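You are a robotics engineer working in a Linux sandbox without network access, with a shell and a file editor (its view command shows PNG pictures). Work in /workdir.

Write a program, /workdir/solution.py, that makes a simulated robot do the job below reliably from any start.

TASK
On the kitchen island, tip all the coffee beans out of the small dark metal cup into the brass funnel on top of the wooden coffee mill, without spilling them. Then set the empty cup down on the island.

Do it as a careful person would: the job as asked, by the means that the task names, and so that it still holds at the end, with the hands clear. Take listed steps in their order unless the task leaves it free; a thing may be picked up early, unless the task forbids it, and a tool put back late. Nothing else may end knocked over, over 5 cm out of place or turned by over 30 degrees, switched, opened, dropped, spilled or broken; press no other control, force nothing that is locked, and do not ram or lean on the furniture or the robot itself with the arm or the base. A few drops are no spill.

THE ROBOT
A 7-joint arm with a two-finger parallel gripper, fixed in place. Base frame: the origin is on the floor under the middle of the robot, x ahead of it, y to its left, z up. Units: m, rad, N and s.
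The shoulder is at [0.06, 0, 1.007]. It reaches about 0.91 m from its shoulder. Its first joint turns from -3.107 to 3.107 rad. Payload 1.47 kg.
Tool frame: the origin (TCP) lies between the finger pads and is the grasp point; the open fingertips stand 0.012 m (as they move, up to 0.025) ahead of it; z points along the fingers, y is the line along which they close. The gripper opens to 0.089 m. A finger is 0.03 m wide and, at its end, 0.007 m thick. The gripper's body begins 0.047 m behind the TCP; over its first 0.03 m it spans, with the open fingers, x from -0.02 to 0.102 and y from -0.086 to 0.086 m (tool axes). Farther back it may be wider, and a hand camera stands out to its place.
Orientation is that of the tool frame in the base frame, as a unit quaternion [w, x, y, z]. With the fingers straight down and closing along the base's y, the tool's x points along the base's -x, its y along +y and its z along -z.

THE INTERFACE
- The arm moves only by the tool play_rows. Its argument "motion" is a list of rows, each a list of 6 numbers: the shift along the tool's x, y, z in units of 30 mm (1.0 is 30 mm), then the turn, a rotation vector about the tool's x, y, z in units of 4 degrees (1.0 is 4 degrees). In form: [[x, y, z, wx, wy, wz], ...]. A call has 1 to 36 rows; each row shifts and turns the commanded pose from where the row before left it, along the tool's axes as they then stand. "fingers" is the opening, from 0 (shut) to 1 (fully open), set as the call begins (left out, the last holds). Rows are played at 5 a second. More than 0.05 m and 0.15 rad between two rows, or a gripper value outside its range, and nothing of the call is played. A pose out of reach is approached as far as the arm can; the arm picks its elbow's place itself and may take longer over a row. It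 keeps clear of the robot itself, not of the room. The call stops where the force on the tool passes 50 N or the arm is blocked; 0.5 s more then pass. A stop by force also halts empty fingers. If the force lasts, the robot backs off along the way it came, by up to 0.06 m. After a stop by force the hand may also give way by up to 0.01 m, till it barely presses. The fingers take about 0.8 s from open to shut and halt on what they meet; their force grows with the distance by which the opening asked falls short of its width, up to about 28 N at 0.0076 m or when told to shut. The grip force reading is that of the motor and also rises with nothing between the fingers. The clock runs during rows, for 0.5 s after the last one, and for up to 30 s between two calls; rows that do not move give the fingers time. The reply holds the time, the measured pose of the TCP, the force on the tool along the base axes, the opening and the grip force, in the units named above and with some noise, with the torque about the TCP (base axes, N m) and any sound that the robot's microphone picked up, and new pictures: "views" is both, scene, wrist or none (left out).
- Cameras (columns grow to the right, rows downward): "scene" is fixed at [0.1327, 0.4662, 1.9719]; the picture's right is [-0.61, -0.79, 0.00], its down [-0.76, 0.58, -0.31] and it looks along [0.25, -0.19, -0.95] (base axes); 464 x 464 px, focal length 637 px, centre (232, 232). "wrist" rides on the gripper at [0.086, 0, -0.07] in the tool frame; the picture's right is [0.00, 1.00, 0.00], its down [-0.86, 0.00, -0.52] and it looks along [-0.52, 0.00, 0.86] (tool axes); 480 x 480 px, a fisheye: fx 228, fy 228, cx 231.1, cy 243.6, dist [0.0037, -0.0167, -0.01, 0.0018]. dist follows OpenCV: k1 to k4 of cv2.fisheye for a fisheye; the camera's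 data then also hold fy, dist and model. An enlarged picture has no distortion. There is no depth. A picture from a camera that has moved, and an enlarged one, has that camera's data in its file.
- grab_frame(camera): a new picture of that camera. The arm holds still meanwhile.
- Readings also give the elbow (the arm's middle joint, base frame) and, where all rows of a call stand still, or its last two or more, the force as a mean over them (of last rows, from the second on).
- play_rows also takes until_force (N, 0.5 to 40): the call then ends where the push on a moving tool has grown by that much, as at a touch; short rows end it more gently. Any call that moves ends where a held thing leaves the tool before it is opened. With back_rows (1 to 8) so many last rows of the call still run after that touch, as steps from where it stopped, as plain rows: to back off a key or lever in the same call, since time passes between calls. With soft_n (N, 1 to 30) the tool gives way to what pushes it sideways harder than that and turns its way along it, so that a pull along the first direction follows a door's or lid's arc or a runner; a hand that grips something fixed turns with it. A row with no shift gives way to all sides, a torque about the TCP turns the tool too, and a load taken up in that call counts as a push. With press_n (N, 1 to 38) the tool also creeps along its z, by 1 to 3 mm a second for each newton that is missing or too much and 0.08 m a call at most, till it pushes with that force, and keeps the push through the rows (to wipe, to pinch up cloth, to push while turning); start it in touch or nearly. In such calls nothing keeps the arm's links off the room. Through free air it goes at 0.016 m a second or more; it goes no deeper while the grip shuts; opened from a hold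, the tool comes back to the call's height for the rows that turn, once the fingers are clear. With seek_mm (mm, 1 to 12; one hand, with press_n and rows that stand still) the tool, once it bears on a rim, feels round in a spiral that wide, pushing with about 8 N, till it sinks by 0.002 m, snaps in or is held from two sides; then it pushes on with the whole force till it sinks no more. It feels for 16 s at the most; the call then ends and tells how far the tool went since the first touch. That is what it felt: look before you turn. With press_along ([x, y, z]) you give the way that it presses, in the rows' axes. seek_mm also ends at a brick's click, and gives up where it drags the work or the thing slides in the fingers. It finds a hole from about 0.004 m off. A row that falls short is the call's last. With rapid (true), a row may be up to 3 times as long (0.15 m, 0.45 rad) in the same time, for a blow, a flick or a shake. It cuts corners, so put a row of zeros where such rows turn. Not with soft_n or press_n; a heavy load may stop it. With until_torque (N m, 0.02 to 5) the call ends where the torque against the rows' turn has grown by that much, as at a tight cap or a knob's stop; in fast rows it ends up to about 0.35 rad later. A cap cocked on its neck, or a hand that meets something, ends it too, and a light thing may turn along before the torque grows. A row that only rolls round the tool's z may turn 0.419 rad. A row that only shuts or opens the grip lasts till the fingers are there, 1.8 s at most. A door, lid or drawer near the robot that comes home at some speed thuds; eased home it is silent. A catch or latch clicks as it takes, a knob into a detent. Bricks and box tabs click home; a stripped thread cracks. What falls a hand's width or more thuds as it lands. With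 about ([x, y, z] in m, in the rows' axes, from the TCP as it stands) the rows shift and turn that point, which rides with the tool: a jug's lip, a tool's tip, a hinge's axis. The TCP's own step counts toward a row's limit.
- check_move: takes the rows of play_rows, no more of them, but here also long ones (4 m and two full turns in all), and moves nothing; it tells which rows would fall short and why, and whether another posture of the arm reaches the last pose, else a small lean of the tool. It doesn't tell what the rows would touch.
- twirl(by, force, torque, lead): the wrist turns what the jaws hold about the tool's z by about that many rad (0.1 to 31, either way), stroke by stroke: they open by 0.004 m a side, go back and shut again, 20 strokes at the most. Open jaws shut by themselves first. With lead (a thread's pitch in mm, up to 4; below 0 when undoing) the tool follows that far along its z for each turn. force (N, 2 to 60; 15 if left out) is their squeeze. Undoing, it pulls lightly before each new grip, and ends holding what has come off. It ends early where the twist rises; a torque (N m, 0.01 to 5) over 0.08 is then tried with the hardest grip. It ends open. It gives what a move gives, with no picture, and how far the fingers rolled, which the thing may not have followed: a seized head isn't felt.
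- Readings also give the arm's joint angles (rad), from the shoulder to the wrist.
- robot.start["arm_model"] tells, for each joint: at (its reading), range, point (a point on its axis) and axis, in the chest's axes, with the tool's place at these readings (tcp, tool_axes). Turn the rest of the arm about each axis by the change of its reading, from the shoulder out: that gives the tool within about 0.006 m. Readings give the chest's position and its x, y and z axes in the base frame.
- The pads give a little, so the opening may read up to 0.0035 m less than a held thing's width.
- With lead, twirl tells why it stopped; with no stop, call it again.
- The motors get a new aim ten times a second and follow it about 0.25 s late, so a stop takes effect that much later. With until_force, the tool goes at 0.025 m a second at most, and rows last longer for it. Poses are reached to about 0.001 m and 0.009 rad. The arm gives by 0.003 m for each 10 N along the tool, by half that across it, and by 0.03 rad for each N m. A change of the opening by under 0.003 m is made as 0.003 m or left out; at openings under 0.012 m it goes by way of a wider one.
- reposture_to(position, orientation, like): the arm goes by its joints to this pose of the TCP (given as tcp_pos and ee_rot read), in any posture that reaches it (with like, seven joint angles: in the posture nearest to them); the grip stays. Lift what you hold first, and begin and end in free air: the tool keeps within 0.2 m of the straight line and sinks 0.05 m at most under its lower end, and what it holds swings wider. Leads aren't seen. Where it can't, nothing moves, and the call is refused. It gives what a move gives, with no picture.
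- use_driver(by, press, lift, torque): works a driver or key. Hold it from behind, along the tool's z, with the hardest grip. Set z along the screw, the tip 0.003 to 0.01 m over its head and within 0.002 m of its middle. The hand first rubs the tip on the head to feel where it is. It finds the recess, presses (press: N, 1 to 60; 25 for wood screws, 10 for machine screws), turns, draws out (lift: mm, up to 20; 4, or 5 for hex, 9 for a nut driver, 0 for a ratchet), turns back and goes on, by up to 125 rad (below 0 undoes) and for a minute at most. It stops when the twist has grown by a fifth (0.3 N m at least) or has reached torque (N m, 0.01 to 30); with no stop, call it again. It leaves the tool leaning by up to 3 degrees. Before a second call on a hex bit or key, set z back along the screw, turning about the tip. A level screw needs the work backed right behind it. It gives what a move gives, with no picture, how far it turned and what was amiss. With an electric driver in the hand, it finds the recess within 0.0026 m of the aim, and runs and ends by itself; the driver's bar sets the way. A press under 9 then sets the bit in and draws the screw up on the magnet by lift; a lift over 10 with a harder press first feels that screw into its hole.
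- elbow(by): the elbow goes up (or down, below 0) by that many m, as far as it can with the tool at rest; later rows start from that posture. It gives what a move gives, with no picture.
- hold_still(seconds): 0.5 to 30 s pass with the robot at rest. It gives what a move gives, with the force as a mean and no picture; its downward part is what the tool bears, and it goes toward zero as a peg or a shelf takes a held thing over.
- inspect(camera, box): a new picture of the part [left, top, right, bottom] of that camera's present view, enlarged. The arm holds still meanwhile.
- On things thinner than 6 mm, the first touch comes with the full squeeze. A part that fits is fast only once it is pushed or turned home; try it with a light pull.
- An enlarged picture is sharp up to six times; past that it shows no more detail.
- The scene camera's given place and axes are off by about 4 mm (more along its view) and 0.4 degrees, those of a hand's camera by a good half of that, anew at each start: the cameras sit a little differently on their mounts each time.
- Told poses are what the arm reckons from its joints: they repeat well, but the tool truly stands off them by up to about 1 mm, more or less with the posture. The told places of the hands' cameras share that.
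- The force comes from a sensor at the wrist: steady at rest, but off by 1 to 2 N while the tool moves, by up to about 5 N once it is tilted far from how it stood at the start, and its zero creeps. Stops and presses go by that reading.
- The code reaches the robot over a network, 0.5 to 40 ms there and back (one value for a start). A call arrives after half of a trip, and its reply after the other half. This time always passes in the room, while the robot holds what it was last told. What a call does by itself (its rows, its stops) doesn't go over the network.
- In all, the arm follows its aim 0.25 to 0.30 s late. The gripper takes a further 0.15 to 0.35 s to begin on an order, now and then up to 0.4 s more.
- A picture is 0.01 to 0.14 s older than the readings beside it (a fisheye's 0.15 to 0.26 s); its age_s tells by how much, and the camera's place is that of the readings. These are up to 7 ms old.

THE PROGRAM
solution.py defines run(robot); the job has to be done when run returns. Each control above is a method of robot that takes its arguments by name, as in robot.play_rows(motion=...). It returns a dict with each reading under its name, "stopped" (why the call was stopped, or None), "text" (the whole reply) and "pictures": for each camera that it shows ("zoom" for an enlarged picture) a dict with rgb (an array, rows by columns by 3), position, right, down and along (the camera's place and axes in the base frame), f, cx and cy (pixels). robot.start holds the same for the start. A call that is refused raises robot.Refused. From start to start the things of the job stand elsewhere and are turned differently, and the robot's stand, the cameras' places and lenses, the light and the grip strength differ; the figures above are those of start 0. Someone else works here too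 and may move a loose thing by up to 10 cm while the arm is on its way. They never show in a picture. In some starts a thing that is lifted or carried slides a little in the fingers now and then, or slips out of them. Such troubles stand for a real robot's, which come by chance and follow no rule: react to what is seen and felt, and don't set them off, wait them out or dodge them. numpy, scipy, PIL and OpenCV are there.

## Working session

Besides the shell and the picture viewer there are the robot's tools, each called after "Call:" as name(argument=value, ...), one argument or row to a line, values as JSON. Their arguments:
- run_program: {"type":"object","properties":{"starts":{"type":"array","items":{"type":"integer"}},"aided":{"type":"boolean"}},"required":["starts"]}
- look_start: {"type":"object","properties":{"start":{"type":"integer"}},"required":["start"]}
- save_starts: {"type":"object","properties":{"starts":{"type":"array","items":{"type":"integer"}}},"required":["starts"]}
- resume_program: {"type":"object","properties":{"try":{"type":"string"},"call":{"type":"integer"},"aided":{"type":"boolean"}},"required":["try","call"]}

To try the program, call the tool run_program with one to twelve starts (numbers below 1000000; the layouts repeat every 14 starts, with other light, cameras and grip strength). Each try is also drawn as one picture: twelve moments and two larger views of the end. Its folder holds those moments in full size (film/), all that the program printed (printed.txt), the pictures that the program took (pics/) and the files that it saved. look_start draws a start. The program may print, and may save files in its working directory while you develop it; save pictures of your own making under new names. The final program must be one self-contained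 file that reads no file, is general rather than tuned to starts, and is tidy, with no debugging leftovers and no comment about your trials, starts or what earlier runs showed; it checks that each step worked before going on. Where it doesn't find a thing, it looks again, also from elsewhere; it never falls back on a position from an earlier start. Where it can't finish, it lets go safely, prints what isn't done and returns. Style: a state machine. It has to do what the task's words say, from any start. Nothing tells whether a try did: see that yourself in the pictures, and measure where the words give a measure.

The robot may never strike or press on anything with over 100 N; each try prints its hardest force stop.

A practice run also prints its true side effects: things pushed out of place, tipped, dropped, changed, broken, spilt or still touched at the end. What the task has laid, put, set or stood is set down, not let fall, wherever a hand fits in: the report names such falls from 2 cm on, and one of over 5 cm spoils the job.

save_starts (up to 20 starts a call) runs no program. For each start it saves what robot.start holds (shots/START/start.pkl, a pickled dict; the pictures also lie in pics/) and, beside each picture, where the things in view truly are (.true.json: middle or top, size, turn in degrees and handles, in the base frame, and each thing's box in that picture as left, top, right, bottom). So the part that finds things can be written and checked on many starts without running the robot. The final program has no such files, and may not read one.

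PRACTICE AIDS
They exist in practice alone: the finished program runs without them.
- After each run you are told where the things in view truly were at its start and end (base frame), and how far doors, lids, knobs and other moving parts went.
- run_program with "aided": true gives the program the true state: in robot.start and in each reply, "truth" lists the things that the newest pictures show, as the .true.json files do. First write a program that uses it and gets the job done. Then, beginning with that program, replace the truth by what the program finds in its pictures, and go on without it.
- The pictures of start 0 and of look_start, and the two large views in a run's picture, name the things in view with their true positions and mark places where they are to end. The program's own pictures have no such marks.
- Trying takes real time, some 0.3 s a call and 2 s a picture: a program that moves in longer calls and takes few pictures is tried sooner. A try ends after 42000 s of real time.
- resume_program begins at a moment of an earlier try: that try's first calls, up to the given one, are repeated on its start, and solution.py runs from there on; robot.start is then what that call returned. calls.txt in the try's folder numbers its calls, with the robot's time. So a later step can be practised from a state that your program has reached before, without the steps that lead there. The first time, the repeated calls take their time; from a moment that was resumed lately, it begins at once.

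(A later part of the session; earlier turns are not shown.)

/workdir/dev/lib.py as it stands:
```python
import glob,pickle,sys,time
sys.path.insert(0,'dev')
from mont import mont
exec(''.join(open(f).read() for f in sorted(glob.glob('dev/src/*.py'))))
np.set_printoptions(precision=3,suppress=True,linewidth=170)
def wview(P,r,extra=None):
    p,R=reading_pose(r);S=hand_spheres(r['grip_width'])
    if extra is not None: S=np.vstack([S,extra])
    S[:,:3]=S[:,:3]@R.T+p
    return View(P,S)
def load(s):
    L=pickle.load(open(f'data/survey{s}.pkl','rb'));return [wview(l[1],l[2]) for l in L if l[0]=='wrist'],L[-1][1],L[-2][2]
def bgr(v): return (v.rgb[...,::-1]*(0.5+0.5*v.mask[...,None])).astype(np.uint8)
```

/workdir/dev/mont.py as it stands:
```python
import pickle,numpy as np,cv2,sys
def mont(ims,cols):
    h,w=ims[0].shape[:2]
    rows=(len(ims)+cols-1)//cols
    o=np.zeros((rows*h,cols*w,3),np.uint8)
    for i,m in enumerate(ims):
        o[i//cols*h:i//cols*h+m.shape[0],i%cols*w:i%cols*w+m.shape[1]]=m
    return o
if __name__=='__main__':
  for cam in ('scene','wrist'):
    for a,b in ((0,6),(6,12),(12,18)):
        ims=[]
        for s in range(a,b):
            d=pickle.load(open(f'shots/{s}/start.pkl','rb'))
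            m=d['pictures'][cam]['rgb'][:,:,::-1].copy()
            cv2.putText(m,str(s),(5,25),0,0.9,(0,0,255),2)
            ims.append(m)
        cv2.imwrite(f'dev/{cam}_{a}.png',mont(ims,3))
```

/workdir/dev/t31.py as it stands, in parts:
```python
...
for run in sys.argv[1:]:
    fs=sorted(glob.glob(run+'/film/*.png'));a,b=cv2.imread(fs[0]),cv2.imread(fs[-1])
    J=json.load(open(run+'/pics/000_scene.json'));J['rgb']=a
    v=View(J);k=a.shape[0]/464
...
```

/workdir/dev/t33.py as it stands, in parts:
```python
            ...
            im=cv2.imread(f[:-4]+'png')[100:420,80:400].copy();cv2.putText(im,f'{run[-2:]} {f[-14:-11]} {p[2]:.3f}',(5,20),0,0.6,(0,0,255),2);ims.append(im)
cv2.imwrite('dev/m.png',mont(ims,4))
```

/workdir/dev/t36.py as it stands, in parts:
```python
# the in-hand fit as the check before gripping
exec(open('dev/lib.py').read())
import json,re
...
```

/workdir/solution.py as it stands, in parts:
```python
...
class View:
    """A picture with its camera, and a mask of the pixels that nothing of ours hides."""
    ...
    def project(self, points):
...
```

Call:
run_program(
  starts=[147,148,149,150,151,152,153],
)

```text
start 147: the program ran to its end; ended at 185 s after 76 calls; force stops 0; side effects: none; picture: runs/031_start147/film.png
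truly, at the start (base frame, m): bean cup middle [0.198, 0.545, 0.93], turned 111.0 degrees; coffee mill middle [0.49, 0.513, 0.998], turned 162.0 degrees
truly, at the end (base frame, m): bean cup middle [0.276, 0.562, 0.93], turned 43.0 degrees; coffee mill middle [0.49, 0.513, 0.998], turned 162.0 degrees; mill crank middle [0.4, 0.542, 1.053], turned to -0.0 degrees (shut 0.0, open 360.0); sponge middle [0.25, 0.45, 0.916]; strawberry middle [0.109, 0.48, 0.919], turned 110.0 degrees; strawberry middle [0.065, 0.45, 0.919], turned 100.0 degrees; berry punnet middle [0.085, 0.48, 0.91], turned -90.0 degrees
truly, parts that move: mill crank turns from 0 (shut) to 360 (open) degrees: -0 at the start, -0 to -0 on the way, -0 at the end; mill drawer slides from 0 (shut) to 75 (open) mm: 0 at the start, 0 to 0 on the way, 0 at the end; soda maker head slides from 0 (shut) to 131 (open) mm: 0.5 at the start, 0.5 to 0.5 on the way, 0.5 at the end; kitchen scale tare button slides from 0 (shut) to 2 (open) mm: -0 at the start, -0 to -0 on the way, -0 at the end; fizz key slides from 0 (shut) to 3 (open) mm: -0 at the start, -0 to -0 on the way, -0 at the end

start 148: the program ran to its end; ended at 190 s after 77 calls; force stops 0; side effects: none; picture: runs/031_start148/film.png
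truly, at the start (base frame, m): bean cup middle [0.253, 0.558, 0.93], turned 172.0 degrees; coffee mill middle [0.549, 0.432, 0.998], turned -90.0 degrees; mill crank middle [0.55, 0.338, 1.053], turned to -0.0 degrees (shut 0.0, open 360.0)
truly, at the end (base frame, m): bean cup middle [0.255, 0.56, 0.93], turned 173.0 degrees; coffee mill middle [0.549, 0.432, 0.998], turned -90.0 degrees; mill crank middle [0.55, 0.338, 1.053], turned to -0.0 degrees (shut 0.0, open 360.0); sponge middle [0.3, 0.45, 0.916]; strawberry middle [0.159, 0.48, 0.919], turned 110.0 degrees; strawberry middle [0.115, 0.45, 0.919], turned 100.0 degrees
truly, parts that move: mill crank turns from 0 (shut) to 360 (open) degrees: -0 at the start, -0 to -0 on the way, -0 at the end; mill drawer slides from 0 (shut) to 75 (open) mm: 0 at the start, 0 to 0 on the way, 0 at the end; soda maker head slides from 0 (shut) to 131 (open) mm: 0.5 at the start, 0.5 to 0.5 on the way, 0.5 at the end; kitchen scale tare button slides from 0 (shut) to 2 (open) mm: -0 at the start, -0 to -0 on the way, -0 at the end

start 149: the program ran to its end; ended at 186 s after 74 calls; force stops 0; side effects: none; picture: runs/031_start149/film.png
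truly, at the start (base frame, m): bean cup middle [0.344, 0.344, 0.93], turned 85.0 degrees; coffee mill middle [0.489, 0.315, 0.998], turned -4.0 degrees; sponge middle [0.25, 0.35, 0.916]
truly, at the end (base frame, m): bean cup middle [0.346, 0.439, 0.93], turned 122.0 degrees; coffee mill middle [0.489, 0.315, 0.998], turned -4.0 degrees; mill crank middle [0.583, 0.308, 1.053], turned to 0.0 degrees (shut 0.0, open 360.0); mill drawer middle [0.487, 0.294, 0.931], slid to 0.0 (shut 0.0, open 0.075); sponge middle [0.25, 0.35, 0.916]; soda maker head middle [0.422, 0.667, 1.328], slid to 0.0005 (shut 0.0, open 0.131); gas cylinder middle [0.43, 0.588, 1.047], turned -90.0 degrees
truly, parts that move: soda maker head slides from 0 (shut) to 131 (open) mm: 0.5 at the start, 0.5 to 0.5 on the way, 0.5 at the end; mill crank turns from 0 (shut) to 360 (open) degrees: 0 at the start, 0 to 0 on the way, 0 at the end; mill drawer slides from 0 (shut) to 75 (open) mm: 0 at the start, 0 to 0 on the way, 0 at the end; kitchen scale tare button slides from 0 (shut) to 2 (open) mm: -0 at the start, -0 to -0 on the way, -0 at the end

start 150: the program ran to its end; ended at 187 s after 77 calls; force stops 0; side effects: none; picture: runs/031_start150/film.png
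truly, at the start (base frame, m): bean cup middle [0.181, 0.541, 0.93], turned -180.0 degrees; coffee mill middle [0.371, 0.458, 0.998], turned 79.0 degrees
truly, at the end (base frame, m): bean cup middle [0.181, 0.542, 0.93], turned -180.0 degrees; coffee mill middle [0.371, 0.458, 0.998], turned 79.0 degrees; mill crank middle [0.388, 0.551, 1.053], turned to -0.0 degrees (shut 0.0, open 360.0); sponge middle [0.2, 0.45, 0.916]; mill drawer middle [0.392, 0.454, 0.931], slid to 0.0 (shut 0.0, open 0.075); strawberry middle [0.059, 0.48, 0.919], turned 110.0 degrees; strawberry middle [0.015, 0.45, 0.919], turned 100.0 degrees; soda maker head middle [0.372, 0.767, 1.328], slid to 0.0005 (shut 0.0, open 0.131)
truly, parts that move: mill crank turns from 0 (shut) to 360 (open) degrees: -0 at the start, -0 to -0 on the way, -0 at the end; mill drawer slides from 0 (shut) to 75 (open) mm: 0 at the start, 0 to 0 on the way, 0 at the end; soda maker head slides from 0 (shut) to 131 (open) mm: 0.5 at the start, 0.5 to 0.5 on the way, 0.5 at the end; kitchen scale tare button slides from 0 (shut) to 2 (open) mm: -0 at the start, -0 to -0 on the way, -0 at the end

start 151: the program ran to its end; ended at 288 s after 129 calls; force stops 0; side effects: none; picture: runs/031_start151/film.png
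truly, at the start (base frame, m): bean cup middle [0.367, 0.67, 0.93], turned -17.0 degrees; coffee mill middle [0.43, 0.477, 0.998], turned -7.0 degrees
truly, at the end (base frame, m): bean cup middle [0.25, 0.506, 0.93], turned 18.0 degrees; coffee mill middle [0.43, 0.477, 0.998], turned -7.0 degrees; sponge middle [0.3, 0.4, 0.916]; mill crank middle [0.524, 0.466, 1.053], turned to -0.0 degrees (shut 0.0, open 360.0); strawberry middle [0.159, 0.43, 0.919], turned 110.0 degrees; strawberry middle [0.115, 0.4, 0.919], turned 100.0 degrees; berry punnet middle [0.135, 0.43, 0.91], turned -90.0 degrees; strawberry middle [0.113, 0.46, 0.919], turned 90.0 degrees; mill drawer middle [0.427, 0.456, 0.931], slid to 0.0 (shut 0.0, open 0.075); soda maker head middle [0.472, 0.717, 1.328], slid to 0.0005 (shut 0.0, open 0.131)
truly, parts that move: mill crank turns from 0 (shut) to 360 (open) degrees: -0 at the start, -0 to -0 on the way, -0 at the end; mill drawer slides from 0 (shut) to 75 (open) mm: 0 at the start, 0 to 0 on the way, 0 at the end; soda maker head slides from 0 (shut) to 131 (open) mm: 0.5 at the start, 0.5 to 0.5 on the way, 0.5 at the end; kitchen scale tare button slides from 0 (shut) to 2 (open) mm: -0 at the start, -0 to -0 on the way, -0 at the end; egg boiler lid turns from 0 (shut) to 100 (open) degrees: -0 at the start, -0 to -0 on the way, -0 at the end

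start 152: the program ran to its end; ended at 181 s after 75 calls; force stops 0; side effects: none; picture: runs/031_start152/film.png
truly, at the start (base frame, m): bean cup middle [0.246, 0.494, 0.93], turned -151.0 degrees; coffee mill middle [0.392, 0.448, 0.998], turned -120.0 degrees; mill crank middle [0.345, 0.366, 1.053], turned to -0.0 degrees (shut 0.0, open 360.0)
truly, at the end (base frame, m): bean cup middle [0.17, 0.52, 0.93], turned -130.0 degrees; coffee mill middle [0.392, 0.448, 0.998], turned -120.0 degrees; mill crank middle [0.345, 0.366, 1.053], turned to -0.0 degrees (shut 0.0, open 360.0); sponge middle [0.25, 0.4, 0.916]; mill drawer middle [0.374, 0.459, 0.931], slid to 0.0 (shut 0.0, open 0.075); strawberry middle [0.109, 0.43, 0.919], turned 110.0 degrees; soda maker head middle [0.422, 0.717, 1.328], slid to 0.0005 (shut 0.0, open 0.131); strawberry middle [0.065, 0.4, 0.919], turned 100.0 degrees; berry punnet middle [0.085, 0.43, 0.91], turned -90.0 degrees; strawberry middle [0.063, 0.46, 0.919], turned 90.0 degrees; gas cylinder middle [0.43, 0.638, 1.047], turned -90.0 degrees
truly, parts that move: mill crank turns from 0 (shut) to 360 (open) degrees: -0 at the start, -0 to -0 on the way, -0 at the end; mill drawer slides from 0 (shut) to 75 (open) mm: 0 at the start, 0 to 0 on the way, 0 at the end; soda maker head slides from 0 (shut) to 131 (open) mm: 0.5 at the start, 0.5 to 0.5 on the way, 0.5 at the end; kitchen scale tare button slides from 0 (shut) to 2 (open) mm: -0 at the start, -0 to -0 on the way, -0 at the end

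start 153: the program ran to its end; ended at 187 s after 75 calls; force stops 0; side effects: none; picture: runs/031_start153/film.png
truly, at the start (base frame, m): bean cup middle [0.325, 0.573, 0.93], turned -131.0 degrees; coffee mill middle [0.485, 0.49, 0.998], turned 27.0 degrees
truly, at the end (base frame, m): bean cup middle [0.326, 0.575, 0.93], turned -128.0 degrees; coffee mill middle [0.485, 0.49, 0.998], turned 27.0 degrees; sponge middle [0.3, 0.45, 0.916]; strawberry middle [0.159, 0.48, 0.919], turned 110.0 degrees; strawberry middle [0.115, 0.45, 0.919], turned 100.0 degrees; mill crank middle [0.569, 0.533, 1.053], turned to -0.0 degrees (shut 0.0, open 360.0); berry punnet middle [0.135, 0.48, 0.91], turned -90.0 degrees
truly, parts that move: mill crank turns from 0 (shut) to 360 (open) degrees: -0 at the start, -0 to -0 on the way, -0 at the end; mill drawer slides from 0 (shut) to 75 (open) mm: 0 at the start, 0 to 0 on the way, 0 at the end; soda maker head slides from 0 (shut) to 131 (open) mm: 0.5 at the start, 0.5 to 0.5 on the way, 0.5 at the end; kitchen scale tare button slides from 0 (shut) to 2 (open) mm: -0 at the start, -0 to -0 on the way, -0 at the end
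```

```bash
cd /workdir && md5sum solution.py && cat runs/03[01]_start*/printed.txt | wc -c && cat > dev/t38.py <<'E'
# end pictures framed round the mill and the cup, at their reported true places
exec(open('dev/lib.py').read())
import json
E={140:(.269,.461,.442,.328),141:(.66,.131,.706,-.069),142:(.512,.275,.573,.041),143:(.147,.457,.335,.439),144:(.354,.557,.524,.452),145:(.395,.527,.508,.382),146:(.273,.533,.403,.433),147:(.276,.562,.49,.513),148:(.255,.56,.549,.432),149:(.346,.439,.489,.315),150:(.181,.542,.371,.458),151:(.25,.506,.43,.477),152:(.17,.52,.392,.448),153:(.326,.575,.485,.49)}
ims=[]
for s,(a,b,c,d) in E.items():
    run=glob.glob(f'runs/03[01]_start{s}')[0];im=cv2.imread(sorted(glob.glob(run+'/film/*.png'))[-1])
    J=json.load(open(run+'/pics/000_scene.json'));J['rgb']=im;k=im.shape[0]/464
    p=View(J).project(np.array([[a,b,.95],[c,d,1.05]]))*k+[120,0];m=p.mean(0).astype(int);h=int(max(np.abs(p[0]-p[1]).max()/2+50*k,105*k))
    im=cv2.copyMakeBorder(im,h,h,h,h,cv2.BORDER_CONSTANT)[m[1]:m[1]+2*h,m[0]:m[0]+2*h]
    im=(255*(cv2.resize(im,(380,380),interpolation=cv2.INTER_CUBIC)/255.)**0.7).astype(np.uint8)
    cv2.putText(im,str(s),(5,20),0,0.6,(0,0,255),2);ims.append(im)
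cv2.imwrite('dev/m.png',mont(ims,5))
E
python3 dev/t38.py
```

```text
48965966beb77c2d64c87bc81d91d943  solution.py
0
```

View /workdir/dev/m.png

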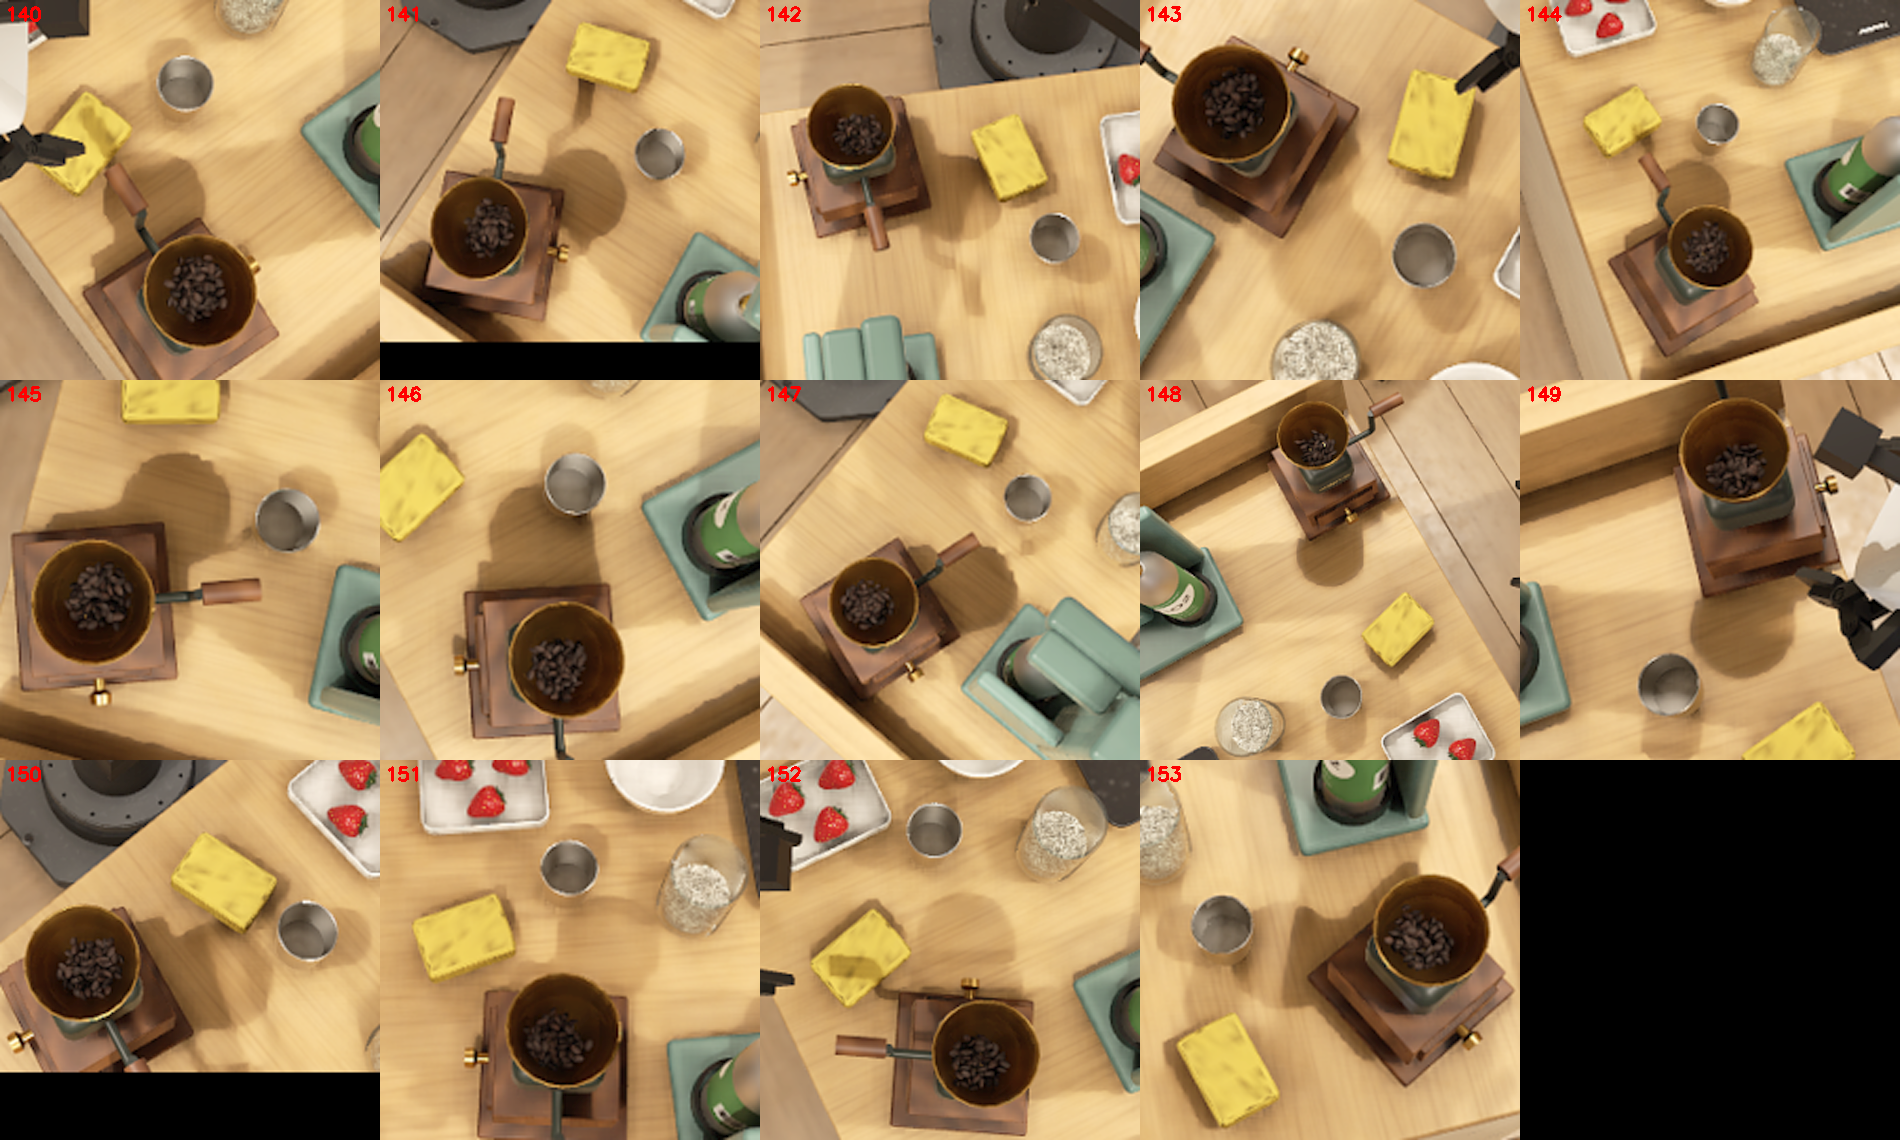

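```bash
cd /workdir && echo unfinished: $(grep -l "Not done" runs/*/printed.txt | cut -d/ -f2); echo slipped: $(grep -l "slipped from" runs/*/printed.txt | cut -d/ -f2); ls runs | cut -d_ -f1 | uniq -c | tr '\n' ' '; md5sum solution.py
```

```text
unfinished: 017_start0 017_start12 017_start4 018_start0 019_start13 019_start3 019_start7 019_start9 020_start1
slipped: 019_start7 020_start0 020_start1 022_start28 022_start40 027_start53 027_start57 029_start88
      1 002       1 003       1 004       1 005       1 006       1 007       1 008       1 009       1 010       4 011       2 012       7 013       5 014       8 015       2 016       4 017       3 018       4 019       7 020       8 021      12 022       1 023       1 024       1 025       1 026       8 027      12 028      12 029       7 030       7 031 48965966beb77c2d64c87bc81d91d943  solution.py
```

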